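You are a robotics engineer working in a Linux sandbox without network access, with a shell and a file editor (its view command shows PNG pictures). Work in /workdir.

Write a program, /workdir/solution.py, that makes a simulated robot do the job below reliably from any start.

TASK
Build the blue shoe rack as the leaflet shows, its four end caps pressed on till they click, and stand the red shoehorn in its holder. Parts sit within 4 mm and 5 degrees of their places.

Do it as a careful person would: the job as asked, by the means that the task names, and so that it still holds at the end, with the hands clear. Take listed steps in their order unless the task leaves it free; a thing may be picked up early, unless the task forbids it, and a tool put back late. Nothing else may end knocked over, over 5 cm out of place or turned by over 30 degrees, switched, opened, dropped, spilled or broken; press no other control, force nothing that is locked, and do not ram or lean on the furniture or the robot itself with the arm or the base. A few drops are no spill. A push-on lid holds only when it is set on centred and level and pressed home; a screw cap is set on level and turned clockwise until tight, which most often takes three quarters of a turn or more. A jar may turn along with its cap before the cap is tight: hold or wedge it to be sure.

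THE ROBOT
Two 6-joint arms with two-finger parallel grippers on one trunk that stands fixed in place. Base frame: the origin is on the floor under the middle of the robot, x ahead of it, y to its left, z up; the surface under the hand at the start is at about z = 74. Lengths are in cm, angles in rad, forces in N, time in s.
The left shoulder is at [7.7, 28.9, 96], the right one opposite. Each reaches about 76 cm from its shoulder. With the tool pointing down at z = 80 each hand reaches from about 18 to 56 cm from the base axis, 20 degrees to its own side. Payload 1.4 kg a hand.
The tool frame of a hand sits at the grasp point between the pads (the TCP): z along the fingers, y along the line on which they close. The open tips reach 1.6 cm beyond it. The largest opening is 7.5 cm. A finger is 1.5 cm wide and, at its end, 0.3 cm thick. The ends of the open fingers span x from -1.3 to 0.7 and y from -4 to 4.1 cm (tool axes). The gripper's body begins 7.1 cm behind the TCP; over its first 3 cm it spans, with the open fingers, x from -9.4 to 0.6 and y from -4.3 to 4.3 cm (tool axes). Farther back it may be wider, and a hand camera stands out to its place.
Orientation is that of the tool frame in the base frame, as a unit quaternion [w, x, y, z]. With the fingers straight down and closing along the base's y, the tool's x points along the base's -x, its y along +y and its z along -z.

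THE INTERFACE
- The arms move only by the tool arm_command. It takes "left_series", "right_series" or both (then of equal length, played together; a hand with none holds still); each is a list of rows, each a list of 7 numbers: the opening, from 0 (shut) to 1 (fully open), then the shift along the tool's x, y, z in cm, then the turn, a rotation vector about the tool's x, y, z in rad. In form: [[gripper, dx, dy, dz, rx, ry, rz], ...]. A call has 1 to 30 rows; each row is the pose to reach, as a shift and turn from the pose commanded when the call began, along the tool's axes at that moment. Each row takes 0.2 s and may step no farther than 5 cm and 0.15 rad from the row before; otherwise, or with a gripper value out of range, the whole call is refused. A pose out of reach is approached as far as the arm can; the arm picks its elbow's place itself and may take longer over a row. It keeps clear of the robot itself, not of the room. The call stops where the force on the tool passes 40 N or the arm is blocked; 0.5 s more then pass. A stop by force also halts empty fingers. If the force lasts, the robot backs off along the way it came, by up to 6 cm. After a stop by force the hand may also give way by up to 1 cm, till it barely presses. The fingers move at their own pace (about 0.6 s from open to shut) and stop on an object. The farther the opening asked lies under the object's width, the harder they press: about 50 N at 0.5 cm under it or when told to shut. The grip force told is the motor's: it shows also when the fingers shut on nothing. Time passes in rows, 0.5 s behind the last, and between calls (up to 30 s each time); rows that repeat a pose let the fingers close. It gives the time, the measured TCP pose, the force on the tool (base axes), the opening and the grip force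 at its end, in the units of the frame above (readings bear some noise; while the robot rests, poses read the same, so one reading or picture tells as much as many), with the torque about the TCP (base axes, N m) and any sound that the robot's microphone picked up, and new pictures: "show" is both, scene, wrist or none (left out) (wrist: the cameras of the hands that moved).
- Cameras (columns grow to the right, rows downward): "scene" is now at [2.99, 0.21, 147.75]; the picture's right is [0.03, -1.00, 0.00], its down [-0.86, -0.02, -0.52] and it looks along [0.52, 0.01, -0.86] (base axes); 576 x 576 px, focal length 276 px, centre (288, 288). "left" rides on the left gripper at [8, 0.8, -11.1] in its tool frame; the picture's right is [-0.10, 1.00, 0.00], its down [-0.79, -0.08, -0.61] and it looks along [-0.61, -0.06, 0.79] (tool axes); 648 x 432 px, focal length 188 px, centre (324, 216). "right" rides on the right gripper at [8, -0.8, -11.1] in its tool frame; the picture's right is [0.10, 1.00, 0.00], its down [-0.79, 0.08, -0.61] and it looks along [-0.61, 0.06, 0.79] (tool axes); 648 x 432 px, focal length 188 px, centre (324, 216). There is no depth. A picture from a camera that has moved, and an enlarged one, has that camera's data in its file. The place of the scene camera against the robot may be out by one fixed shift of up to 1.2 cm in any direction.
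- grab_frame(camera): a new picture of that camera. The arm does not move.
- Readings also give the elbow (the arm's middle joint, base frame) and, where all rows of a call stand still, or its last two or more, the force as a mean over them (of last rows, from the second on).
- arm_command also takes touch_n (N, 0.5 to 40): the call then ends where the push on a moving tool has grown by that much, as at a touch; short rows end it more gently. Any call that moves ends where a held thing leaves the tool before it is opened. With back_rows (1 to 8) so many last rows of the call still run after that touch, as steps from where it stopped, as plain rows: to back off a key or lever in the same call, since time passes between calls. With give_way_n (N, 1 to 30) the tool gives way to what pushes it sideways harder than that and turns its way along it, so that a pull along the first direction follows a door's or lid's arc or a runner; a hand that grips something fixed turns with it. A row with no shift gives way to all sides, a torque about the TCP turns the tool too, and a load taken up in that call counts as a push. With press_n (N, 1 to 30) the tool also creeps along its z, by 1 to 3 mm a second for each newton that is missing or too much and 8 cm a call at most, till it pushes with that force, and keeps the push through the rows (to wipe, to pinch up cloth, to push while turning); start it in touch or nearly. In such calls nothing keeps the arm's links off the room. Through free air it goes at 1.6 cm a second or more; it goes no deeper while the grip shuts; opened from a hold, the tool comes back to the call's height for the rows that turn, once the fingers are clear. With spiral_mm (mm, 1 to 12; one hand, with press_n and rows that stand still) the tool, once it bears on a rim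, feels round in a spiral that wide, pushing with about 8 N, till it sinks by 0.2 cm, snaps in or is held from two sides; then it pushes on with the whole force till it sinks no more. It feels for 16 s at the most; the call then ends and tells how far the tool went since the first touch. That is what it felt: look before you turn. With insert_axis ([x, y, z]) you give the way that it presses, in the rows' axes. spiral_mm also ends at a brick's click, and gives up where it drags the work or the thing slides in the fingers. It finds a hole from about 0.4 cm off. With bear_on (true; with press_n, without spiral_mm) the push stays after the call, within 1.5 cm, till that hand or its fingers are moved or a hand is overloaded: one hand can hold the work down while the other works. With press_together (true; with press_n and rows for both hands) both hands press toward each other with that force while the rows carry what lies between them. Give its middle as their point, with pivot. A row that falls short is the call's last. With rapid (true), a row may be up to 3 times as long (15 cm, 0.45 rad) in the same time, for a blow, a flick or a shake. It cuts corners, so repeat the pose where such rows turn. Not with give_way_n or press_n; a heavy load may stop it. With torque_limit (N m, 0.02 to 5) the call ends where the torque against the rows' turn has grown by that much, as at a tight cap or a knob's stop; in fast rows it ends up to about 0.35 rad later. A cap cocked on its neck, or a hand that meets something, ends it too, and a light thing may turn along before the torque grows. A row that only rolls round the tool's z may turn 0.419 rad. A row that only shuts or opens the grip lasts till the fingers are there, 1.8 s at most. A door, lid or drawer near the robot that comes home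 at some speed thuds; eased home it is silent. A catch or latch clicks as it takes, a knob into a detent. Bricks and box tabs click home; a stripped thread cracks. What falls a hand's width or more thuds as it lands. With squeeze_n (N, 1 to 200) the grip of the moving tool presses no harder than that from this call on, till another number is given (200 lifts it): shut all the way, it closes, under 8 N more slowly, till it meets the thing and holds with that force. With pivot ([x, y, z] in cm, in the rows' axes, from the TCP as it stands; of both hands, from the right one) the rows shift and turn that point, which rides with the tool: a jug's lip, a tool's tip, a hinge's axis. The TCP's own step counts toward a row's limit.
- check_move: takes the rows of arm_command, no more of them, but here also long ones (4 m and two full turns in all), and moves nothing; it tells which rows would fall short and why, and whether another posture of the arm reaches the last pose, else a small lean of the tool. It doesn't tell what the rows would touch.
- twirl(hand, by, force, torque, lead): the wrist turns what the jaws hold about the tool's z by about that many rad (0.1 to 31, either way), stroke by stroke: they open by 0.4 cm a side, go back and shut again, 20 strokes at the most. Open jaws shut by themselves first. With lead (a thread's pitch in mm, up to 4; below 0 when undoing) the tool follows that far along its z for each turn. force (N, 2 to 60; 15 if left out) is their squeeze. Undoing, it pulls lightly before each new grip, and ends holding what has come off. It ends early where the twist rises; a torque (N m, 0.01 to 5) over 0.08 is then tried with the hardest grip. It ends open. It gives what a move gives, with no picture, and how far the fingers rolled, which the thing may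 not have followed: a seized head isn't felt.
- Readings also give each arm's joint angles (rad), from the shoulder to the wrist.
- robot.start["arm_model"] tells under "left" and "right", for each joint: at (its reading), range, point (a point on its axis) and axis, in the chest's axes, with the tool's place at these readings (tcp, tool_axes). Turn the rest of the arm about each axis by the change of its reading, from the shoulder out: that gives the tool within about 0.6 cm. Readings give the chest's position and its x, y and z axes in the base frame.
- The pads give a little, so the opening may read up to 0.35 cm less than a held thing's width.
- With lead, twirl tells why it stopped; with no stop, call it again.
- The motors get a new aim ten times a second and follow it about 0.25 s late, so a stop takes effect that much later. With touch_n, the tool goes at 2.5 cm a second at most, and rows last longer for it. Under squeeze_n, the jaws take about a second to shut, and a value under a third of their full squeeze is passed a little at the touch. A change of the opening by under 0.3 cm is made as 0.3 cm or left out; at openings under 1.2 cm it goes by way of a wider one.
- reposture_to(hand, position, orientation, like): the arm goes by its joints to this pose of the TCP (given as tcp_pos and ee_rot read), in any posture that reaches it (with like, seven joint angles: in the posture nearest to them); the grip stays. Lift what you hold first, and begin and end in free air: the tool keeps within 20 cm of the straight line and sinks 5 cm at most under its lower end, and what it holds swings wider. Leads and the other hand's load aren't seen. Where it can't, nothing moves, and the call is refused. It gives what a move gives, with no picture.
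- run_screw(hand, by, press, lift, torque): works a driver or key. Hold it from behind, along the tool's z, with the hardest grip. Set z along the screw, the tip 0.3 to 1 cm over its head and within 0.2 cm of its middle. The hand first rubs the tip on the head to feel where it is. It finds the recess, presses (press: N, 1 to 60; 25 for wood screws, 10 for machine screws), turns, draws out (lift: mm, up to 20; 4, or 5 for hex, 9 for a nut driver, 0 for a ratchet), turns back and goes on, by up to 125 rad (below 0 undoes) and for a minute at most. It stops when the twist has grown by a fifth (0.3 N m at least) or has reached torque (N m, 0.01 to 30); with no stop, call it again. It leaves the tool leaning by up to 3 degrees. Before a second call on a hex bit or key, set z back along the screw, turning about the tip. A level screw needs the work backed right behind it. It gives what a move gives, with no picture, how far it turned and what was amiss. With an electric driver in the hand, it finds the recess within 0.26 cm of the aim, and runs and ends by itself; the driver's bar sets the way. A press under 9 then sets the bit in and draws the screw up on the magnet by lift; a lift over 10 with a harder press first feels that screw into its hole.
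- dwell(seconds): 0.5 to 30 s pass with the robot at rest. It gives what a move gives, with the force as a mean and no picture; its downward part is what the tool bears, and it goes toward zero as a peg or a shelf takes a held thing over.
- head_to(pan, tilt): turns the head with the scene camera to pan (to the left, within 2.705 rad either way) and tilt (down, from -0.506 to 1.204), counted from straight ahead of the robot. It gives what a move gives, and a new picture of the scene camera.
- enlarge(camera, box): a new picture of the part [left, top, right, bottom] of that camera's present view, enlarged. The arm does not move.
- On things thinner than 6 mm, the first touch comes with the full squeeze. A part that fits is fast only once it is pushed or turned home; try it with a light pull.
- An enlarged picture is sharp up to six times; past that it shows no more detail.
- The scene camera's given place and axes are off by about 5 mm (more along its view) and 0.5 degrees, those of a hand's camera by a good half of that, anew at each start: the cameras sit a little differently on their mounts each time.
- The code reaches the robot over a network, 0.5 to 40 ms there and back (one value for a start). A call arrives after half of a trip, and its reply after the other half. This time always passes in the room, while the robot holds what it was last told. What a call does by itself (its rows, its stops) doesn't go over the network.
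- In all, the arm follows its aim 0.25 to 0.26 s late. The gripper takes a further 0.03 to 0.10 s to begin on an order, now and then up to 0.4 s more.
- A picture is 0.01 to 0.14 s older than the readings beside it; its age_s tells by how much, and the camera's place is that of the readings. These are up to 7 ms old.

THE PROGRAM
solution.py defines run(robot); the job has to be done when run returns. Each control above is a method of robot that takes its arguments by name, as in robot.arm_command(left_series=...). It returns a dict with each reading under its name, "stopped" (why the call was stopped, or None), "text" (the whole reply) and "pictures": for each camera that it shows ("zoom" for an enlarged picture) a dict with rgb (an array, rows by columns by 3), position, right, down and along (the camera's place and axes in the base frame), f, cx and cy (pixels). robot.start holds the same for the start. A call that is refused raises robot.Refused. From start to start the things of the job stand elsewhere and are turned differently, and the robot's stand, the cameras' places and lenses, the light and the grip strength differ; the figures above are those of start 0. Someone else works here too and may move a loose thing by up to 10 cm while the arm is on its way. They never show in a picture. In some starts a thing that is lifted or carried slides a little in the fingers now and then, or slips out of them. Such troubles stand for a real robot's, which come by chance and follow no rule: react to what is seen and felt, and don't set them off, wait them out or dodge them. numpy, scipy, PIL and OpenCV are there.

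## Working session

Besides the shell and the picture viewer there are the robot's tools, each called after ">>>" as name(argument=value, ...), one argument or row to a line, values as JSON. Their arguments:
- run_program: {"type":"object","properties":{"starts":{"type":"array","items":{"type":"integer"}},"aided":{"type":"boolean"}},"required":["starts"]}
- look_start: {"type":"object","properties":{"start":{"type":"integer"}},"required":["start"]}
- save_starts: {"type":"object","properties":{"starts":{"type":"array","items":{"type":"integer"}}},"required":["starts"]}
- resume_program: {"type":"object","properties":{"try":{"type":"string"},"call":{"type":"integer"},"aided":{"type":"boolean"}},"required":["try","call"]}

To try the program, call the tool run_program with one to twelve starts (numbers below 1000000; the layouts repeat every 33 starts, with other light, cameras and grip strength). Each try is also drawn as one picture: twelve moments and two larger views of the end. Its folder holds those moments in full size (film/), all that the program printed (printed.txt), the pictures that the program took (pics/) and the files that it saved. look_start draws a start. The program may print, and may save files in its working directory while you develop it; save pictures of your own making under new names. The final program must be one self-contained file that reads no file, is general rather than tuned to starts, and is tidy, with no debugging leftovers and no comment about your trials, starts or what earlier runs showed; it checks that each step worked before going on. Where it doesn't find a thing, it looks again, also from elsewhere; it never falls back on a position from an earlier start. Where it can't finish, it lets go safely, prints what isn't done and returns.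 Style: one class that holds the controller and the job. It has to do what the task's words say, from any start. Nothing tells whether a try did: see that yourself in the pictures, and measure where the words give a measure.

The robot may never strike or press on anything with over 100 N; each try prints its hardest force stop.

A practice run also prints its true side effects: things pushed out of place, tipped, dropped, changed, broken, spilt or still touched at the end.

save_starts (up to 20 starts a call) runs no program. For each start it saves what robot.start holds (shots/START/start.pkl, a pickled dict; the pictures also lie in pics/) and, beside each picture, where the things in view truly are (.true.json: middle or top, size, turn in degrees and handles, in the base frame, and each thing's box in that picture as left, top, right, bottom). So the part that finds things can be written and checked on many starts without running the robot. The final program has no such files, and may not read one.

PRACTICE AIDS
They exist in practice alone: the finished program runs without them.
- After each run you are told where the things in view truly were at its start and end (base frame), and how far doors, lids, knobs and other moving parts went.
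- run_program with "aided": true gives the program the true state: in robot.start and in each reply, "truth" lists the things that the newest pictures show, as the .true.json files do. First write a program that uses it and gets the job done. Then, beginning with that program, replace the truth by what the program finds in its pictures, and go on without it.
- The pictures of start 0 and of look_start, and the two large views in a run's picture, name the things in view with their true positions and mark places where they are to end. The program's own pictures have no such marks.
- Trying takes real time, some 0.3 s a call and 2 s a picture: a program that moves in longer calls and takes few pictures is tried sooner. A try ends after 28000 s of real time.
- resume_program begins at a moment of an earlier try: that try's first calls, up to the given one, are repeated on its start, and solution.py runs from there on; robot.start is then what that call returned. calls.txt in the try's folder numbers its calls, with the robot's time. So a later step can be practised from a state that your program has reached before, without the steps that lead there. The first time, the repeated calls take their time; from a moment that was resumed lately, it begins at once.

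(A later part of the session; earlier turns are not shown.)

```bash
cd /workdir; ls; ls runs | tail -8; wc -l src/*.py dev/*.py; cat dev/build.sh; cat src/a_geom.py src/b_shapes.py
```

```text
__pycache__
all.py
dev
old
pics
runs
shots
solution.py
src
start0
009_start9
010_start8
011_start8
012_start8
013_start8
014_start8
015_start4
015_start8
   109 src/a_geom.py
   161 src/b_shapes.py
   323 src/c_fit.py
   153 src/d_kin.py
    69 src/e_find.py
   150 src/e_plan.py
   520 src/f_job.py
    43 dev/base.py
   120 dev/debug.py
    59 dev/dims.py
    37 dev/exp.py
    20 dev/f1.py
    29 dev/kin_fit.py
    12 dev/mont.py
     6 dev/o.py
    22 dev/p1.py
    18 dev/rect.py
    16 dev/t1.py
    43 dev/t10.py
    21 dev/t2.py
    15 dev/t3.py
    24 dev/t4.py
    17 dev/t5.py
    24 dev/t6.py
    27 dev/t7.py
    25 dev/t8.py
    20 dev/t9.py
    16 dev/vis.py
    26 dev/x1.py
    18 dev/x1p.py
    11 dev/x1q.py
  2154 total
#!/bin/bash
cd /workdir; cat src/[a-f]_*.py > solution.py
if [ "$1" = dev ]; then cat dev/debug.py >> solution.py; shift; for l in "$@"; do echo "$l" >> solution.py; done; fi
python3 -m py_compile solution.py && wc -l solution.py
"""Builds the blue shoe rack of the leaflet and stands the shoehorn in its holder.

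Every part is found by fitting its outline to the camera pictures, and is steered to its seat by
what the cameras see. Lengths are in cm, angles in rad, poses are 4 x 4 matrices.
"""
import itertools
from collections import namedtuple

import cv2
import numpy as np
from scipy import ndimage
from scipy.linalg import block_diag
from scipy.sparse import csgraph, csr_matrix
from scipy.spatial import ConvexHull
from scipy.spatial.transform import Rotation

TABLE = 74.0
UP = np.array([0.0, 0.0, 1.0])


# ---------------------------------------------------------------- poses

def turn(vector):
    return Rotation.from_rotvec(vector).as_matrix()


def spin(axis, angle):
    """Turns about a coordinate axis, for an array of angles."""
    angle = np.asarray(angle, float)
    R = np.zeros(angle.shape + (3, 3))
    i, j = (axis + 1) % 3, (axis + 2) % 3
    R[..., axis, axis] = 1
    R[..., i, i] = R[..., j, j] = np.cos(angle)
    R[..., j, i], R[..., i, j] = np.sin(angle), -np.sin(angle)
    return R


def pose(place=(0, 0, 0), axes=np.eye(3)):
    place = np.asarray(place, float)
    T = np.zeros(np.broadcast_shapes(place.shape[:-1], axes.shape[:-2]) + (4, 4))
    T[..., :3, :3], T[..., :3, 3], T[..., 3, 3] = axes, place, 1
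    return T


def turned(axis, angle):
    return pose(axes=spin(axis, angle))


def flat(x, y, z, yaw=0.0):
    return pose(np.stack(np.broadcast_arrays(x, y, z), -1), spin(2, yaw))


def inv(T):
    return np.linalg.inv(T)


def apply(T, points):
    """Points in the frame of pose T (or of each of many poses), taken to the frame that T is in."""
    points = np.asarray(points, float)
    return points @ np.swapaxes(T[..., :3, :3], -1, -2) + (T[:3, 3] if T.ndim == 2 else T[..., None, :3, 3])


def step(twist):
    return pose(twist[..., :3], turn(twist[..., 3:]))


def gap(A, B):
    """The shift and turn from pose A to pose B, in A's axes."""
    D = inv(A) @ B
    return np.concatenate([D[..., :3, 3], Rotation.from_matrix(D[..., :3, :3]).as_rotvec()], -1)


def adjoint(T):
    """Takes small shifts and turns of the frame T to the frame that T is in."""
    R = T[:3, :3]
    return np.block([[R, np.cross(T[:3, 3], R.T).T], [np.zeros((3, 3)), R]])


def shifted(T, by):
    return pose(T[..., :3, 3] + by, T[..., :3, :3])


def raised(T, by):
    return shifted(T, np.multiply.outer(by, UP))


def yaw_of(T):
    return np.arctan2(T[..., 1, 0], T[..., 0, 0])


def wrap(angle):
    return (angle + np.pi) % (2 * np.pi) - np.pi


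def size(v):
    return np.linalg.norm(v, axis=-1)


def unit(v):
    return np.asarray(v, float) / np.maximum(size(v), 1e-9)[..., None]


def tool(place, yaw=0.0, tilt=0.0):
    """A tool pose with the fingers down, leaning by tilt toward the heading yaw, closing across it."""
    return pose(place, spin(2, yaw) @ spin(1, -np.asarray(tilt)) @ np.diag([-1.0, 1.0, -1.0]))


def degrees(first, last, by):
    return np.radians(np.arange(first, last + by / 2, by))

# ---------------------------------------------------------------- shapes

def corners(low, high):
    return np.array(list(itertools.product(*zip(low, high))), float)


def prism(z0, z1, radius, sides=12):
    a = np.arange(sides) * 2 * np.pi / sides
    return np.array([[radius * np.cos(t), radius * np.sin(t), z] for z in (z0, z1) for t in a])


def faces(points):
    """The planes that bound the convex hull of the points."""
    return np.unique(np.round(ConvexHull(points).equations, 5), axis=0)


class Shape:
    """A rigid thing: its colour, the edges that pictures show of it, and the blocks that it fills.

    boxes, rods (along z) and solids hide what is behind them; boxes, rods, rings and lines give edges.
    """

    def __init__(self, colour, blocks=(), boxes=(), rods=(), rings=(), lines=(), solids=(), spacing=0.3):
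        self.colour, self.spacing, self.rods = colour, spacing, list(rods)
        self.blocks, self.boxes = (np.array(b, float).reshape(-1, 2, 3) for b in (blocks, boxes))
        self.solids = [corners(*box) for box in self.boxes] + [np.array(s, float) for s in solids]
        self.solids += [prism(z0, z1, 0.97 * radius) for z0, z1, radius in rods]
        self.planes = [faces(solid) for solid in self.solids]
        self.hull = np.vstack(self.solids)
        self.middle = (self.hull.min(0) + self.hull.max(0)) / 2
        self.radius = size(self.hull - self.middle).max()
        found = [self.box_edges(box) for box in self.boxes]
        found += [self.line(*ends) for ends in lines] + [self.ring(*ring) for ring in rings]
        self.edges = np.vstack(found + [np.zeros((0, 6))])
        self.edges = self.edges[np.unique(np.round(self.edges[:, :3], 2), axis=0, return_index=True)[1]]
        self.balls = np.vstack([self.balls_in(*block) for block in self.blocks] + [np.zeros((0, 4))])

    @staticmethod
    def balls_in(low, high):
        """Balls (x, y, z, radius) that fill a block."""
        radius = (high - low).min() / 2
        rows = [np.linspace(a + radius, b - radius, int(np.ceil((b - a - 2 * radius) / max(radius, 1.2) - 1e-6)) + 1)
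                for a, b in zip(low, high)]
        return np.array([(*centre, radius) for centre in itertools.product(*rows)])

    def line(self, a, b):
        a, b = np.array(a, float), np.array(b, float)
        n = max(1, int(np.linalg.norm(b - a) / self.spacing))
        points = a + np.outer((np.arange(n) + 0.5) / n, b - a)
        return np.hstack([points, np.tile(unit(b - a), (n, 1))])

    def ring(self, x, y, z, radius):
        a = np.linspace(0, 2 * np.pi, max(12, int(10 * radius / self.spacing)), endpoint=False)
        return np.stack([x + radius * np.cos(a), y + radius * np.sin(a), z + 0 * a, -np.sin(a), np.cos(a), 0 * a], 1)

    def box_edges(self, box):
        """Those stretches of a box's edges that are edges of the whole shape."""
        found = []
        for a, b in itertools.combinations(corners(*box), 2):
            if np.count_nonzero(a != b) == 1:
                edge, (u, v) = self.line(a, b), np.eye(3)[a == b] * 0.02
                probes = edge[:, None, None, :3] + np.array([u + v, u - v, v - u, -u - v])[:, None]
                inside = ((probes > self.boxes[:, 0]) & (probes < self.boxes[:, 1])).all(3).any(2)
                found.append(edge[inside.sum(1) % 2 == 1])
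        return np.vstack(found)

    def outline(self, eye):
        """Points and directions of all edges, with the rods' flanks as seen from the eye."""
        found, reach, heading = [self.edges], np.hypot(*eye[:2]), np.arctan2(eye[1], eye[0])
        for z0, z1, radius in self.rods:
            for side in (-1, 1) if reach > 1.3 * radius else ():
                a = heading + side * np.arccos(radius / reach)
                x, y = radius * np.cos(a), radius * np.sin(a)
                found.append(self.line((x, y, z0), (x, y, z1)))
        return np.vstack(found)


def notched_bar(x, inward, size):
    """The boxes of a bar along y at x whose four notches open upward and toward inward."""
    half, length, height = size
    back, front = sorted((x, x - half * inward)), sorted((x, x + half * inward))
    ends = [-length] + [y + side * 0.7 for y in NOTCHES for side in (-1, 1)] + [length]
    floor = height - NOTCH_DEPTH
    boxes = [[(back[0], -length, 0), (back[1], length, height)], [(front[0], -length, 0), (front[1], length, floor)]]
    return boxes + [[(front[0], a, floor), (front[1], b, height)] for a, b in zip(ends[::2], ends[1::2])]


def rectangle(x0, x1, y0, y1, z):
    loop = [(x0, y0, z), (x1, y0, z), (x1, y1, z), (x0, y1, z)]
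    return list(zip(loop, loop[1:] + loop[:1]))


def column(z0, z1, radius):
    return [(-radius, -radius, z0), (radius, radius, z1)]


def chain(points):
    return list(zip(points, points[1:]))


def comb(x):
    """The boxes of one of the two combs in which the rails come."""
    ends = [-12.56] + [y + side * 0.775 for y in TRAY_SLOTS for side in (-1, 1)] + [12.56]
    teeth = [[(x - 0.775, a, 1.35), (x + 0.775, b, 2.08)] for a, b in zip(ends[::2], ends[1::2])]
    return teeth + [[(x - 0.775, -12.56, 0), (x + 0.775, 12.56, 1.35)]]


def horn_shape():
    """A square stem that flares into a thin blade, hollow toward +x."""
    rim = [(0, 0.88, -0.39, 0.39), (4.93, 0.88, -0.39, 0.39), (8.0, 1.35, 0.05, 0.5), (11.08, 1.78, 0.35, 0.6),
           (13.66, 1.8, 0.36, 0.61), (14.6, 1.47, 0.16, 0.41), (14.98, 0.68, -0.17, 0.08)]
    rails = [[(row[face], side * row[1], row[0]) for row in rim] for face in (2, 3) for side in (-1, 1)]
    lines = [line for rail in rails for line in chain(rail)] + rectangle(-0.39, 0.39, -0.88, 0.88, 0)
    lines += [(rails[k][-1], rails[k + 1][-1]) for k in (0, 2)]
    solids = [[rail[k] for rail in rails for k in (n, n + 1)] for n in range(len(rim) - 1)]
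    return Shape("red", [[(-0.39, -0.88, 0), (0.39, 0.88, 7)], [(-0.35, -1.8, 7), (0.55, 1.8, 15)]],
                 lines=lines, solids=solids)


def finger_shape(side):
    slices = [(1.65, -0.6, 0.28), (0.3, -1.8, 0.45), (-0.9, -3.0, 0.85), (-5, -9.3, 2.9), (-6.3, -9.3, 2.9)]
    solids = [[(x, side * y, z) for z, back, thick in part for x in (0.7, back) for y in (0, thick)]
              for part in (slices[:3], slices[2:])]
    outline = [(0.99, 1.29, -3.3), (0.61, 0.745, -0.9), (0.78, 0.4, 0.3), (0.65, 0.277, 1.6), (0.65, 0, 1.6),
               (-0.43, 0, 1.6), (-1.62, 0, 0.3), (-2.39, 0, -0.9), (-3.6, 0, -2.8)]
    return Shape("grey", solids=solids, lines=chain([(x, side * y, z) for x, y, z in outline]), spacing=0.12)


NOTCHES = (-6.0, -2.0, 2.0, 6.0)
SPAN, PITCH, SLOT = 13.5, 9.8, (15.75, -4.0)
FOOT_TOP, FRAME_TOP, NOTCH_DEPTH, FLOOR = 3.44, 2.59, 1.28, 0.6
POST_LENGTH, SHOULDER, RAIL_HALF, RAIL_RADIUS, CAP_HEIGHT = 19.1, 14.97, 13.35, 0.65, 2.08
TRAY_SLOTS = (np.arange(8) - 3.5) * 3.1
STAND_SLOTS = (np.arange(5) - 2) * 4.7
HOLES = [(x, y) for x in (-SPAN, SPAN) for y in (-PITCH, PITCH)]

CROSSBARS = [[(1.28 - SPAN, y - 1.06, 0), (SPAN - 1.28, y + 1.06, 1.0)] for y in (-PITCH, PITCH)]
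HOLDER = [(SPAN + 1.28, -5.57, 0), (16.66, -2.43, FOOT_TOP - 0.03)]
FOOT = Shape("blue", [[(x - 1.28, -11.16, 0), (x + 1.28, 11.16, FOOT_TOP)] for x in (-SPAN, SPAN)] + CROSSBARS + [HOLDER],
             boxes=notched_bar(SPAN, -1, (1.28, 11.16, FOOT_TOP)) + notched_bar(-SPAN, 1, (1.28, 11.16, FOOT_TOP))
             + CROSSBARS + [HOLDER], rings=[(x, y, FOOT_TOP, 0.83) for x, y in HOLES],
             lines=rectangle(SLOT[0] - 0.46, SLOT[0] + 0.46, SLOT[1] - 0.96, SLOT[1] + 0.96, FOOT_TOP))
FRAME = Shape("blue", [(-1.295, -11.2, 0), (1.295, 11.2, FRAME_TOP)], boxes=notched_bar(0, -1, (1.295, 11.2, FRAME_TOP)),
              rings=[(0, y, z, 0.645) for y in (-PITCH, PITCH) for z in (0, FRAME_TOP)])
RAIL = Shape("grey", column(-RAIL_HALF, RAIL_HALF, RAIL_RADIUS), rods=[(-RAIL_HALF, RAIL_HALF, RAIL_RADIUS)],
             rings=[(0, 0, z, RAIL_RADIUS) for z in (-RAIL_HALF, RAIL_HALF)])
POST = Shape("grey", [column(0, SHOULDER, 0.78), column(SHOULDER, POST_LENGTH, 0.61)],
             rods=[(0, SHOULDER, 0.78), (SHOULDER, POST_LENGTH - 0.25, 0.61)],
             rings=[(0, 0, 0, 0.78), (0, 0, SHOULDER, 0.78), (0, 0, POST_LENGTH, 0.38)])
CAP = Shape("blue", column(0, CAP_HEIGHT, 1.0), rods=[(0, 1.76, 1.0)], spacing=0.15,
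            rings=[(0, 0, 0, 1.0), (0, 0, 1.76, 1.0), (0, 0, CAP_HEIGHT, 0.695)],
            solids=[np.vstack([prism(0, 1.76, 0.97), prism(0, CAP_HEIGHT, 0.67)])])
HORN = horn_shape()
TRAY_BARS = [[(-8.725, a, 0), (8.725, b, 0.85)] for a, b in ((-12.56, -11.18), (11.18, 12.56))]
TRAY = Shape("wood", [[(x - 0.775, -12.56, 0), (x + 0.775, 12.56, 2.08)] for x in (-9.5, 9.5)] + TRAY_BARS,
             boxes=comb(-9.5) + comb(9.5) + TRAY_BARS)
STAND_BOX = [(-11.4, -2.4, 0), (11.4, 2.4, 2.97)]
STAND = Shape("wood", STAND_BOX, boxes=STAND_BOX)
HAND = Shape("grey", solids=[corners((-9.4, -4.4, -8.4), (0.8, 4.4, -6.0)), prism(-18, -8, 3.0) - [4.4, 0, 0]])
FINGERS = [finger_shape(side) for side in (-1, 1)]
```

```bash
cd /workdir; cat src/c_fit.py src/d_kin.py
```

```text
# ---------------------------------------------------------------- fitting shapes to pictures

class Body:
    """A pose relative to a parent (or to the room), with the shape that rides on it."""

    def __init__(self, T, shape=None, parent=None, kind=None):
        self.T, self.shape, self.parent, self.kind, self.slots = T, shape, parent, kind, None

    def world(self):
        return self.parent.world() @ self.T if self.parent else self.T

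    def middle(self):
        return apply(self.world(), self.shape.middle)

    def hull(self):
        return apply(self.world(), self.shape.hull)

    def lineage(self):
        return [self] + (self.parent.lineage() if self.parent else [])

    def put(self, T, parent=None):
        """Sets the pose in the room, and what the body moves with from now on."""
        self.T, self.parent = inv(parent.world()) @ T if parent else T, parent

    def basis(self):
        """How the pose moves with the body's estimated numbers."""
        return np.eye(6)

    def nudge(self, by):
        self.T = self.T @ step(by)


class Belief:
    """The joint covariance of all that is estimated: the poses of things and cameras, and the arms' errors."""

    def __init__(self):
        self.P, self.bodies = np.zeros((0, 0)), []

    def add(self, body, spread=(0,) * 6):
        body.slots = len(self.P) + np.arange(len(spread))
        self.P = block_diag(self.P, np.diag(np.square(spread)))
        self.bodies.append(body)
        return body

    def fade(self, slots, kept):
        self.P[slots] *= kept
        self.P[:, slots] *= kept

    def doubt(self, body, spread, frame=None, afresh=False):
        """Adds doubt of three shifts and three turns, in the axes of frame or else level about the body's middle."""
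        slots = body.slots[-6:]
        if afresh:
            self.fade(slots, 0)
        A = adjoint(inv(body.world()) @ (pose(body.middle()) if frame is None else frame)) * spread
        self.P[np.ix_(slots, slots)] += A @ A.T

    def attach(self, body, parent):
        """Lets the body, where it is now, move with another parent."""
        M, back = np.eye(len(self.P)), inv(body.world())
        M[body.slots] = 0
        for sign, nodes in ((1, body.lineage()), (-1, parent.lineage() if parent else [])):
            for node in nodes:
                M[np.ix_(body.slots, node.slots)] += sign * adjoint(back @ node.world()) @ node.basis()
        self.P = M @ self.P @ M.T
        body.put(body.world(), parent)

    def basis(self, bodies):
        G = np.zeros((6 * len(bodies), len(self.P)))
        for k, body in enumerate(bodies):
            G[6 * k:6 * k + 6, body.slots] = body.basis()
        return G

    def update(self, G, spread, offset, information):
        gain = self.P @ G.T
        change = gain @ np.linalg.solve(spread, offset)
        self.P -= gain @ np.linalg.solve(np.eye(len(G)) + information @ spread, information) @ gain.T
        self.P = (self.P + self.P.T) / 2
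        for body in self.bodies:
            body.nudge(change[body.slots])


class View:
    """A picture, the body of the camera that took it, and the bodies and balls that may block its sight."""

    def __init__(self, picture, camera, solids=(), balls=np.zeros((0, 4))):
        self.camera, self.solids, self.balls, self.f = camera, list(solids), balls, float(picture["f"])
        self.centre = np.array([picture["cx"], picture["cy"]], float) - 0.5
        self.rgb = cv2.GaussianBlur(np.asarray(picture["rgb"], np.float32), (0, 0), 0.7)
        self.size = np.array(self.rgb.shape[1::-1])
        self.balanced = self.rgb / self.grey_cast()
        self.maps = {}

    def grey_cast(self):
        pixels = self.rgb[::4, ::4].reshape(-1, 3) + 1
        tint = pixels / pixels.mean(1, keepdims=True)
        grey = (np.ptp(tint, axis=1) < 0.45) & (tint[:, 2] < 1.1) & (pixels.mean(1) > 0.5 * pixels.mean())
        return np.median(tint[grey], axis=0).astype(np.float32) if grey.sum() > 50 else np.ones(3, np.float32)

    def colour(self, name):
        """How much each pixel has of a colour: about 0 for none and 1 for the full colour."""
        if name not in self.maps:
            r, g, b = np.moveaxis(self.balanced, 2, 0)
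            total = r + g + b + 25
            if name == "blue":
                self.maps[name] = (b - r) / total / 0.3
            elif name == "red":
                self.maps[name] = (r - 2 * g + b) / total / 0.4
            elif name == "wood":
                self.maps[name] = (np.minimum(r - b, 2.5 * (g - b))) / total / 0.2
            else:
                self.maps[name] = np.log(total) / 0.7
        return self.maps[name]

    def project(self, points):
        local = apply(inv(self.camera.world()), points)
        depth = np.maximum(local[..., 2], 0.5)
        return self.centre + self.f * local[..., :2] / depth[..., None], local[..., 2]

    def rays(self, pixels):
        local = np.concatenate([(np.asarray(pixels, float) - self.centre) / self.f, np.ones(np.shape(pixels)[:-1] + (1,))], -1)
        return unit(local @ self.camera.world()[:3, :3].T)

    def on_level(self, pixels, z):
        eye, rays = self.camera.world()[:3, 3], self.rays(pixels)
        return eye + rays * ((z - eye[2]) / np.minimum(rays[..., 2:], -1e-3))

    def shows(self, pixels, border=3):
        return ((pixels > border) & (pixels < self.size - 1 - border)).all(-1)

    @staticmethod
    def sample(image, pixels):
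        grid = np.ascontiguousarray(pixels, np.float32).reshape(len(pixels), -1, 2)
        found = cv2.remap(image, grid, None, cv2.INTER_LINEAR, borderMode=cv2.BORDER_REPLICATE)
        return found.reshape(pixels.shape[:-1] + image.shape[2:])

    def edge_maps(self, name, blur):
        """The strength of a colour's edges for six directions, widened by blur pixels."""
        if (name, blur) not in self.maps:
            image = cv2.GaussianBlur(self.colour(name), (0, 0), max(0.6, 0.3 * blur))
            scale = max(1.0, 0.4 * blur) / 8
            gx, gy = cv2.Sobel(image, cv2.CV_32F, 1, 0, scale=scale), cv2.Sobel(image, cv2.CV_32F, 0, 1, scale=scale)
            size = np.hypot(gx, gy) + 1e-6
            strength = np.tanh(size / 0.1)
            self.maps[name, blur] = np.stack([
                cv2.GaussianBlur(strength * (((gx * np.cos(a) + gy * np.sin(a)) / size) ** 4 - 0.2), (0, 0), blur)
                for a in np.arange(6, dtype=np.float32) * np.float32(np.pi / 6)])
        return self.maps[name, blur]

    def silhouette(self, bodies, border=0):
        """The pixels that the bodies cover, and those within a border of cm round them."""
        mask = np.zeros(self.rgb.shape[:2], np.uint8)
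        for body in bodies:
            for solid in body.shape.solids:
                pixels, depth = self.project(apply(body.world(), solid))
                if depth.min() > 1:
                    outline = cv2.convexHull(np.rint(pixels).astype(np.int32))
                    cv2.fillConvexPoly(mask, outline, 1)
                    cv2.polylines(mask, [outline], True, 1, max(1, int(2 * border * self.f / depth.mean())))
        return mask > 0


def hidden(eye, points, bodies, balls):
    """Which points have one of the balls, or a solid of the bodies, between them and the eye."""
    rays, far = unit(points - eye), size(points - eye)

    def behind(centres, radii):
        along = np.clip(rays @ (centres - eye).T, 0, far[:, None])
        return (size(centres - eye) ** 2 - 2 * along * (rays @ (centres - eye).T) + along ** 2 < radii ** 2).any(1)

    covered = behind(balls[:, :3], balls[:, 3])
    for body in bodies:
        near = np.flatnonzero(behind(body.middle()[None], body.shape.radius) & ~covered)
        back = inv(body.world())
        start, way = apply(back, eye), (rays[near] * (far[near, None] - 0.12)) @ back[:3, :3].T
        for planes in body.shape.planes if len(near) else ():
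            height, slope = planes[:, :3] @ start + planes[:, 3] + 0.002, way @ planes[:, :3].T
            at = -height / np.where(np.abs(slope) < 1e-9, 1e-9, slope)
            covered[near] |= np.where(slope < 0, at, 0).max(1) < np.where(slope >= 0, at, 1).min(1).clip(max=1)
    return covered


class Fit:
    """Moves bodies and cameras, within their doubt, until the targets' edges lie on edges in the pictures."""
    MODEL_ERROR = np.array([0.008, 0.008, 0.008, 0.0004, 0.0004, 0.0004])
    rng = np.random.default_rng(0)

    def __init__(self, belief, views, targets):
        self.belief, self.views, self.targets = belief, views, targets
        nodes = [node for body in targets + [view.camera for view in views] for node in body.lineage()]
        self.free = [node for node in dict.fromkeys(nodes) if node.slots is not None]
        self.prior = [body.T for body in self.free]
        self.basis = belief.basis(self.free)
        self.spread = self.basis @ belief.P @ self.basis.T + np.diag(np.tile(self.MODEL_ERROR ** 2, len(self.free)))
        self.stiffness, self.information = np.linalg.inv(self.spread), 0 * self.spread
        self.matches = []

    def offset(self):
        return np.concatenate([gap(T, body.T) for T, body in zip(self.prior, self.free)])

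    def move(self, by):
        for k, body in enumerate(self.free):
            body.T = body.T @ step(by[6 * k:6 * k + 6])

    def undo(self):
        for T, body in zip(self.prior, self.free):
            body.T = T

    def accept(self):
        offset = self.offset()
        self.undo()
        self.belief.update(self.basis, self.spread, offset, self.information)

    def share(self, *bodies):
        """The share of the visible edge points, of these targets or of all, that lie on an edge in the pictures."""
        found = [good for body, good in self.matches if body in bodies or not bodies]
        return sum(good.sum() for good in found) / max(sum(map(len, found)), 12)

    def visible_edges(self):
        for view in self.views:
            eye = view.camera.world()[:3, 3]
            for body in self.targets:
                T = body.world()
                edges = body.shape.outline(apply(inv(T), eye))
                pixels, depth = view.project(apply(T, edges[:, :3]))
                edges = edges[view.shows(pixels) & (depth > 2)]
                points = apply(T, edges[:, :3])
                across = size(np.cross(unit(points - eye), edges[:, 3:] @ T[:3, :3].T))
                solids = dict.fromkeys(view.solids + [body]) if view.solids else ()
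                edges = edges[~hidden(eye, points, solids, view.balls) & (across > 0.2)]
                if len(edges):
                    yield view, body, edges

    def linearise(self, view, body, edges):
        """Pixels, image normals and depths of edge points, and how the pixels move with the free poses."""
        T, C = body.world(), view.camera.world()
        points = apply(T, edges[:, :3])
        pixels, depth = view.project(points)
        slope = (view.f * C[:3, :2].T - (pixels - view.centre)[:, :, None] * C[:3, 2]) / depth[:, None, None]
        along = unit(np.einsum("nij,nj->ni", slope, edges[:, 3:] @ T[:3, :3].T))
        motion = np.zeros((len(points), 2, len(self.spread)))
        for k, node in enumerate(self.free):
            sign = (node in body.lineage()) - (node in view.camera.lineage())
            if sign:
                N = node.world()
                lever = np.cross((points - N[:3, 3])[:, None], slope)
                motion[:, :, 6 * k:6 * k + 6] = sign * np.concatenate([slope @ N[:3, :3], lever @ N[:3, :3]], 2)
        return pixels, along[:, ::-1] * [-1, 1], depth, motion

    def search(self):
        """A coarse random search over the free poses, on ever sharper edge maps."""
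        mean, covariance = -self.offset(), self.spread
        for _ in range(6):
            sets = []
            for view, body, edges in self.visible_edges():
                pixels, normals, _, motion = self.linearise(view, body, edges[self.rng.permutation(len(edges))[:200]])
                width = np.sqrt(((motion @ covariance) * motion).sum((1, 2)).mean())
                sets.append((view, body, pixels, normals, motion, width))
            if all(width < 2 for *_, width in sets):
                break
            trials = self.rng.multivariate_normal(mean, covariance, 1500, method="eigh").astype(np.float32)
            trials[0] = 0
            away = trials + self.offset()
            score = -0.3 * ((away @ self.stiffness) * away).sum(1)
            for view, body, pixels, normals, motion, width in sets:
                blur = 1.5 if width < 7 else 3 if width < 16 else 6
                moves = trials @ motion.reshape(-1, len(mean)).T.astype(np.float32)
                at = np.clip(np.rint(pixels + moves.reshape(len(trials), -1, 2)), 0, view.size - 1).astype(int)
                way = np.rint(np.arctan2(normals[:, 1], normals[:, 0]) / (np.pi / 6)).astype(int) % 6
                score += view.edge_maps(body.shape.colour, blur)[way, at[..., 1], at[..., 0]].sum(1) * max(1, blur / 2)
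            best = trials[np.argsort(-score)[:40]]
            centre = best[:8].mean(0)
            self.move(centre)
            mean, covariance = 0 * mean, 1.5 * (best - centre).T @ (best - centre) / len(best) + 0.02 * covariance
        return self

    @staticmethod
    def nearby_edges(view, colour, pixels, normals, reach):
        """For each point, the offsets along its normal and the strengths of the three best edges."""
        offsets = np.arange(-reach - 1, reach + 1.01, 0.5)
        grid = pixels[:, None] + offsets[None, :, None] * normals[:, None]
        along = normals[:, None, ::-1] * [-1, 1]
        profile = sum(view.sample(view.rgb, grid + s * along) for s in (-1, 0, 1)) / 3
        change = np.linalg.norm(profile[:, 2:] - profile[:, :-2], axis=2)
        level = np.linalg.norm(profile[:, 1:-1], axis=2) + 40
        left, mid, right = change[:, :-2], change[:, 1:-1], change[:, 2:]
        strength = np.where((mid > left) & (mid >= right) & view.shows(grid[:, 2:-2], 1), mid / level[:, 1:-1], 0)
        if colour != "grey":
            tint = ndimage.maximum_filter1d(view.sample(view.colour(colour), grid), 9, axis=1)
            strength = strength * np.clip(4 * tint[:, 2:-2] - 0.8, 0, 1)
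        where = offsets[2:-2] + 0.25 * (left - right) / np.minimum(left - 2 * mid + right, -1e-6)
        best = np.argsort(-strength, axis=1)[:, :3]
        return np.take_along_axis(where, best, 1), np.take_along_axis(strength, best, 1)

    def refine(self):
        for reach in (5, 3, 2.5):
            sets, owners, self.matches = [], [], []
            for view, body, edges in self.visible_edges():
                owners.append(body)
                pixels, normals, depth, motion = self.linearise(view, body, edges)
                scale = view.f / depth
                wide = reach * max(1.0, np.median(scale) / 20)
                where, strength = self.nearby_edges(view, body.shape.colour, pixels, normals, np.ceil(wide))
                noise = np.hypot(0.4, 0.025 * scale)
                sets.append((np.einsum("ni,nik->nk", normals, motion), where, strength, noise, wide + 0 * noise))
            if not sets:
                break
            J, where, strength, noise, wide = (np.concatenate(column) for column in zip(*sets))
            trust = np.clip((strength - 0.015) / 0.05, 0, 1) * np.sqrt(strength / (strength[:, :1] + 1e-9))
            pull, by = self.stiffness @ self.offset(), np.zeros(len(self.spread))
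            for share in (0.5, 0.35, 0.25, 0.15, 0, 0):
                miss = where - (J @ by)[:, None]
                weights = trust / (1 + (miss / np.maximum(1.5 * noise, share * wide)[:, None]) ** 2) ** 2
                pick = weights.argmax(1)[:, None]
                weight = 0.25 * weights.max(1) / noise ** 2
                self.information = J.T @ (J * weight[:, None])
                wanted = J.T @ (weight * np.take_along_axis(where, pick, 1)[:, 0])
                by = np.linalg.solve(self.information + self.stiffness, wanted - pull)
            self.move(by)
            good = ((np.abs(where - (J @ by)[:, None]) < 2.2 * noise[:, None]) & (strength > 0.025)).any(1)
            self.matches = list(zip(owners, np.split(good, np.cumsum([len(columns[0]) for columns in sets]))))
        return self


# ---------------------------------------------------------------- the arms

class Arm(Body):
    """One arm: its kinematics, the errors of its readings as learnt so far, and the true pose T of its tool.

    The joints are base turn, shoulder, elbow, wrist pitch, wrist swing and roll. The errors are a shift and turn
    of the base, joint offsets, the joints' sag under weight, a shift and turn of the tool, and a passing rest.
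    """
    UPPER, FORE, WRIST, TIP = 26.4, np.array([-6.0, 0, 24.5]), 7.2, np.array([4.4, 0, 16.8])
    BASE, JOINTS, SAG, TOOL, REST = (slice(k, k + 6) for k in range(0, 30, 6))
    SPREAD = np.array([[0.3, 0.3, 0.3, 0.008, 0.008, 0.008], [0.035] * 6, [0, 0.003, 0.003, 0.008, 0.008, 0.004],
                       [0.25, 0.25, 0.25, 0.015, 0.015, 0.015], [0.1, 0.1, 0.1, 0.003, 0.003, 0.003]]).ravel()
    PLAY = np.array([0.008, 0.012, 0.016, 0.028, 0.025, 0.025])
    STRIDE, WIDEST = np.array([45.0, 45, 40, 26, 22, 12]), 7.5

    def __init__(self, side, model):
        super().__init__(np.eye(4), HAND)
        self.side, self.sign = side, 1 if side == "right" else -1
        self.base = np.array([6.0, -30.0 * self.sign, 96.0])
        self.low, self.high = np.delete(np.array(model["range"]), 2, 0).T
        self.errors = np.zeros(30)
        self.errors[self.SAG] = 0, 0, 0, 0.014, 0.014, 0
        self.fingers = [Body(np.eye(4), shape, self) for shape in FINGERS]
        self.camera = Body(np.eye(4), parent=self)
        self.read, self.width, self.opening, self.force, self.held = np.eye(4), 0.0, self.WIDEST, np.zeros(3), None
        self.park = self.inverse(tool((36, -31 * self.sign, 114), 0, 0.95))[0]

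    def links(self, q):
        """Tool poses, and the points and axes of the joints, for joint angles of shape (..., 6)."""
        q, s = np.asarray(q, float), self.sign
        A = spin(2, s * q[..., 0])
        shoulder = self.base + 2 * A[..., 0]
        elbow = shoulder + self.UPPER * (A @ spin(1, q[..., 1]))[..., 2]
        wrist = elbow + A @ spin(1, q[..., 1] + q[..., 2]) @ self.FORE
        W = A @ spin(1, q[..., 1:4].sum(-1))
        swing = wrist + self.WRIST * W[..., 2]
        R = W @ spin(0, s * (q[..., 4] - np.pi / 2)) @ spin(2, s * q[..., 5])
        points = np.stack([self.base + 0 * shoulder, shoulder, elbow, wrist, swing, swing], -2)
        axes = np.stack([s * A[..., 2], A[..., 1], A[..., 1], A[..., 1], s * W[..., 0], s * R[..., 2]], -2)
        return pose(swing + R @ self.TIP, R), points, axes

    def forward(self, q):
        return self.links(q)[0]

    def inverse(self, T):
        """Joint angles for tool poses of shape (..., 4, 4), and how far they keep from their limits."""
        R, s = T[..., :3, :3], self.sign
        swing = T[..., :3, 3] - R @ self.TIP - self.base
        heading = np.arctan2(swing[..., 1], swing[..., 0])
        local = spin(2, -heading) @ R
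        lean = -np.arcsin(np.clip(local[..., 1, 2], -1, 1))
        pitch = np.arctan2(local[..., 0, 2], local[..., 2, 2]) % (2 * np.pi)
        rest = spin(0, -lean) @ spin(1, -pitch) @ local
        out = np.hypot(swing[..., 0], swing[..., 1]) - 2 - self.WRIST * np.sin(pitch)
        up = swing[..., 2] - self.WRIST * np.cos(pitch)
        fore = np.linalg.norm(self.FORE)
        cosine = (out ** 2 + up ** 2 - self.UPPER ** 2 - fore ** 2) / (2 * self.UPPER * fore)
        bend = np.arccos(np.clip(cosine, -1, 1))
        shoulder = np.arctan2(out, up) - np.arctan2(fore * np.sin(bend), self.UPPER + fore * np.cos(bend))
        elbow = bend - np.arctan2(self.FORE[0], self.FORE[2])
        q = np.stack([s * heading, shoulder, elbow, pitch - shoulder - elbow, np.pi / 2 + s * lean,
                      s * np.arctan2(rest[..., 1, 0], rest[..., 0, 0])], -1)
        room = np.minimum(q - self.low, self.high - q).min(-1)
        return q, np.minimum(room, np.where(cosine < 1, bend - 0.25, 0.75 - cosine))

    def weight_torques(self, q):
        T, points, axes = self.links(q)
        hand = T[..., :3, 3] + T[..., :3, :3] @ [-4.4, 0, -10]
        shoulder, elbow, wrist, swing = np.moveaxis(points[..., 1:5, :], -2, 0)
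        masses = [(1.5, (shoulder + elbow) / 2, 2), (1.0, (elbow + wrist) / 2, 3), (0.45, wrist, 4), (0.4, swing, 5),
                  (0.7, hand, 6)]
        return sum((axes * np.cross(place[..., None, :] - points, -0.098 * mass * UP)).sum(-1) * (np.arange(6) < joints)
                   for mass, place, joints in masses)

    def joint_errors(self, q):
        return self.errors[self.JOINTS] + self.errors[self.SAG] * self.weight_torques(q)

    def end_errors(self):
        return (pose(self.base) @ step(self.errors[self.BASE]) @ pose(-self.base),
                step(self.errors[self.TOOL]) @ step(self.errors[self.REST]))

    def true_pose(self, read):
        q, (before, after) = self.inverse(read)[0], self.end_errors()
        return before @ self.forward(q + self.joint_errors(q)) @ inv(self.forward(q)) @ read @ after

    def read_pose(self, T):
        """What the readings show when the tool truly is at the poses T."""
        before, after = self.end_errors()
        q = self.inverse(inv(before) @ T @ inv(after))[0]
        return self.forward(q - self.joint_errors(q - self.joint_errors(q)))

    def basis(self):
        q = self.inverse(self.read)[0]
        T, points, axes = self.links(q)
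        joints = np.hstack([np.cross(axes, T[:3, 3] - points) @ T[:3, :3], axes @ T[:3, :3]]).T
        return np.hstack([adjoint(inv(T) @ pose(self.base)), joints, joints * self.weight_torques(q), np.eye(6), np.eye(6)])

    def nudge(self, by):
        wanted = self.T @ step(self.basis() @ by)
        self.errors += by
        self.errors[self.REST] += gap(self.true_pose(self.read), wanted)
        self.T = self.true_pose(self.read)

    def take_readings(self, reply, belief):
        w, *xyz = reply[self.side + "_ee_rot"]
        read = pose(reply[self.side + "_tcp_pos"], Rotation.from_quat([*xyz, w]).as_matrix())
        moved = gap(self.read, read)
        way = size(moved[:3]) / 40 + size(moved[3:]) / 1.5
        if way > 0.002:
            kept, slots = np.exp(-way), self.slots[self.REST]
            self.errors[self.REST] *= kept
            belief.fade(slots, kept)
            belief.P[slots, slots] += (1 - kept ** 2) * self.SPREAD[self.REST] ** 2 + (0.15 * self.SPREAD[self.REST]) ** 2
        self.read, self.T = read, self.true_pose(read)
        self.width, self.force = reply[self.side + "_gripper_width"], np.array(reply[self.side + "_contact_force"])
        for side, finger in zip((-1, 1), self.fingers):
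            finger.T = pose((0, side * self.width / 2, 0))

    def joints(self):
        return self.inverse(self.T)[0]

    @staticmethod
    def finger_balls(opening):
        """Balls (x, y, z, radius) in the tool's frame that fill the fingers."""
        slices = [(1.5, -0.6, 0.3), (0.9, -1.2, 0.38), (0.3, -1.8, 0.48), (-0.5, -2.7, 0.72), (-1.5, -3.9, 1.1),
                  (-2.7, -5.7, 1.7), (-4.0, -7.7, 2.3), (-5.3, -9.3, 2.9)]
        return np.array([(x, side * (opening + thick) / 2, z, thick / 2) for z, back, thick in slices for side in (-1, 1)
                         for x in np.linspace(0.7 - thick / 2, back + thick / 2, 3 if z > 0.5 else 5)])

    def body_balls(self, q):
        """The centres, for joint angles of shape (n, 6), and the radii of balls that fill the hand and the arm."""
        T, points, axes = self.links(q)
        hand = np.array([(x, y, -7.3, 1.9) for x in (-0.7, -4.3, -7.9) for y in (-3, 0, 3)]
                        + [(-4.4, 0, -11, 3.1), (-4.4, 0, -14.5, 3.1), (8.3, -0.8 * self.sign, -11.4, 1.5)]
                        + [(x, 0, -11.6, 1.1) for x in (0, 2, 4, 6)])
        shoulder, elbow, wrist, swing = np.moveaxis(points[:, 1:5], 1, 0)
        links = [swing, swing - 4.2 * self.sign * axes[:, 4], wrist] + [wrist + k / 5 * (elbow - wrist) for k in range(1, 6)]
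        links += [elbow + k / 4 * (shoulder - elbow) for k in (1, 2)]
        return np.concatenate([apply(T, hand[:, :3]), np.stack(links, 1)], 1), np.r_[hand[:, 3], 4.2, 3.8, [5.0] * 8]

    def balls(self, q):
        """Balls (x, y, z, radius) in the room that fill the arm at the joint angles q."""
        (centres, radii), fingers = self.body_balls(q[None]), self.finger_balls(self.width)
        return np.vstack([np.c_[centres[0], radii], np.c_[apply(self.forward(q), fingers[:, :3]), fingers[:, 3]]])

    def hand_balls(self):
        """Balls in the tool's frame that fill the fingers and what they hold."""
        if not self.held:
            return np.vstack([self.finger_balls(self.width), self.finger_balls(self.opening)])
        load = self.held.shape.balls
        return np.vstack([self.finger_balls(self.width), np.c_[apply(self.held.T, load[:, :3]), load[:, 3]]])
```

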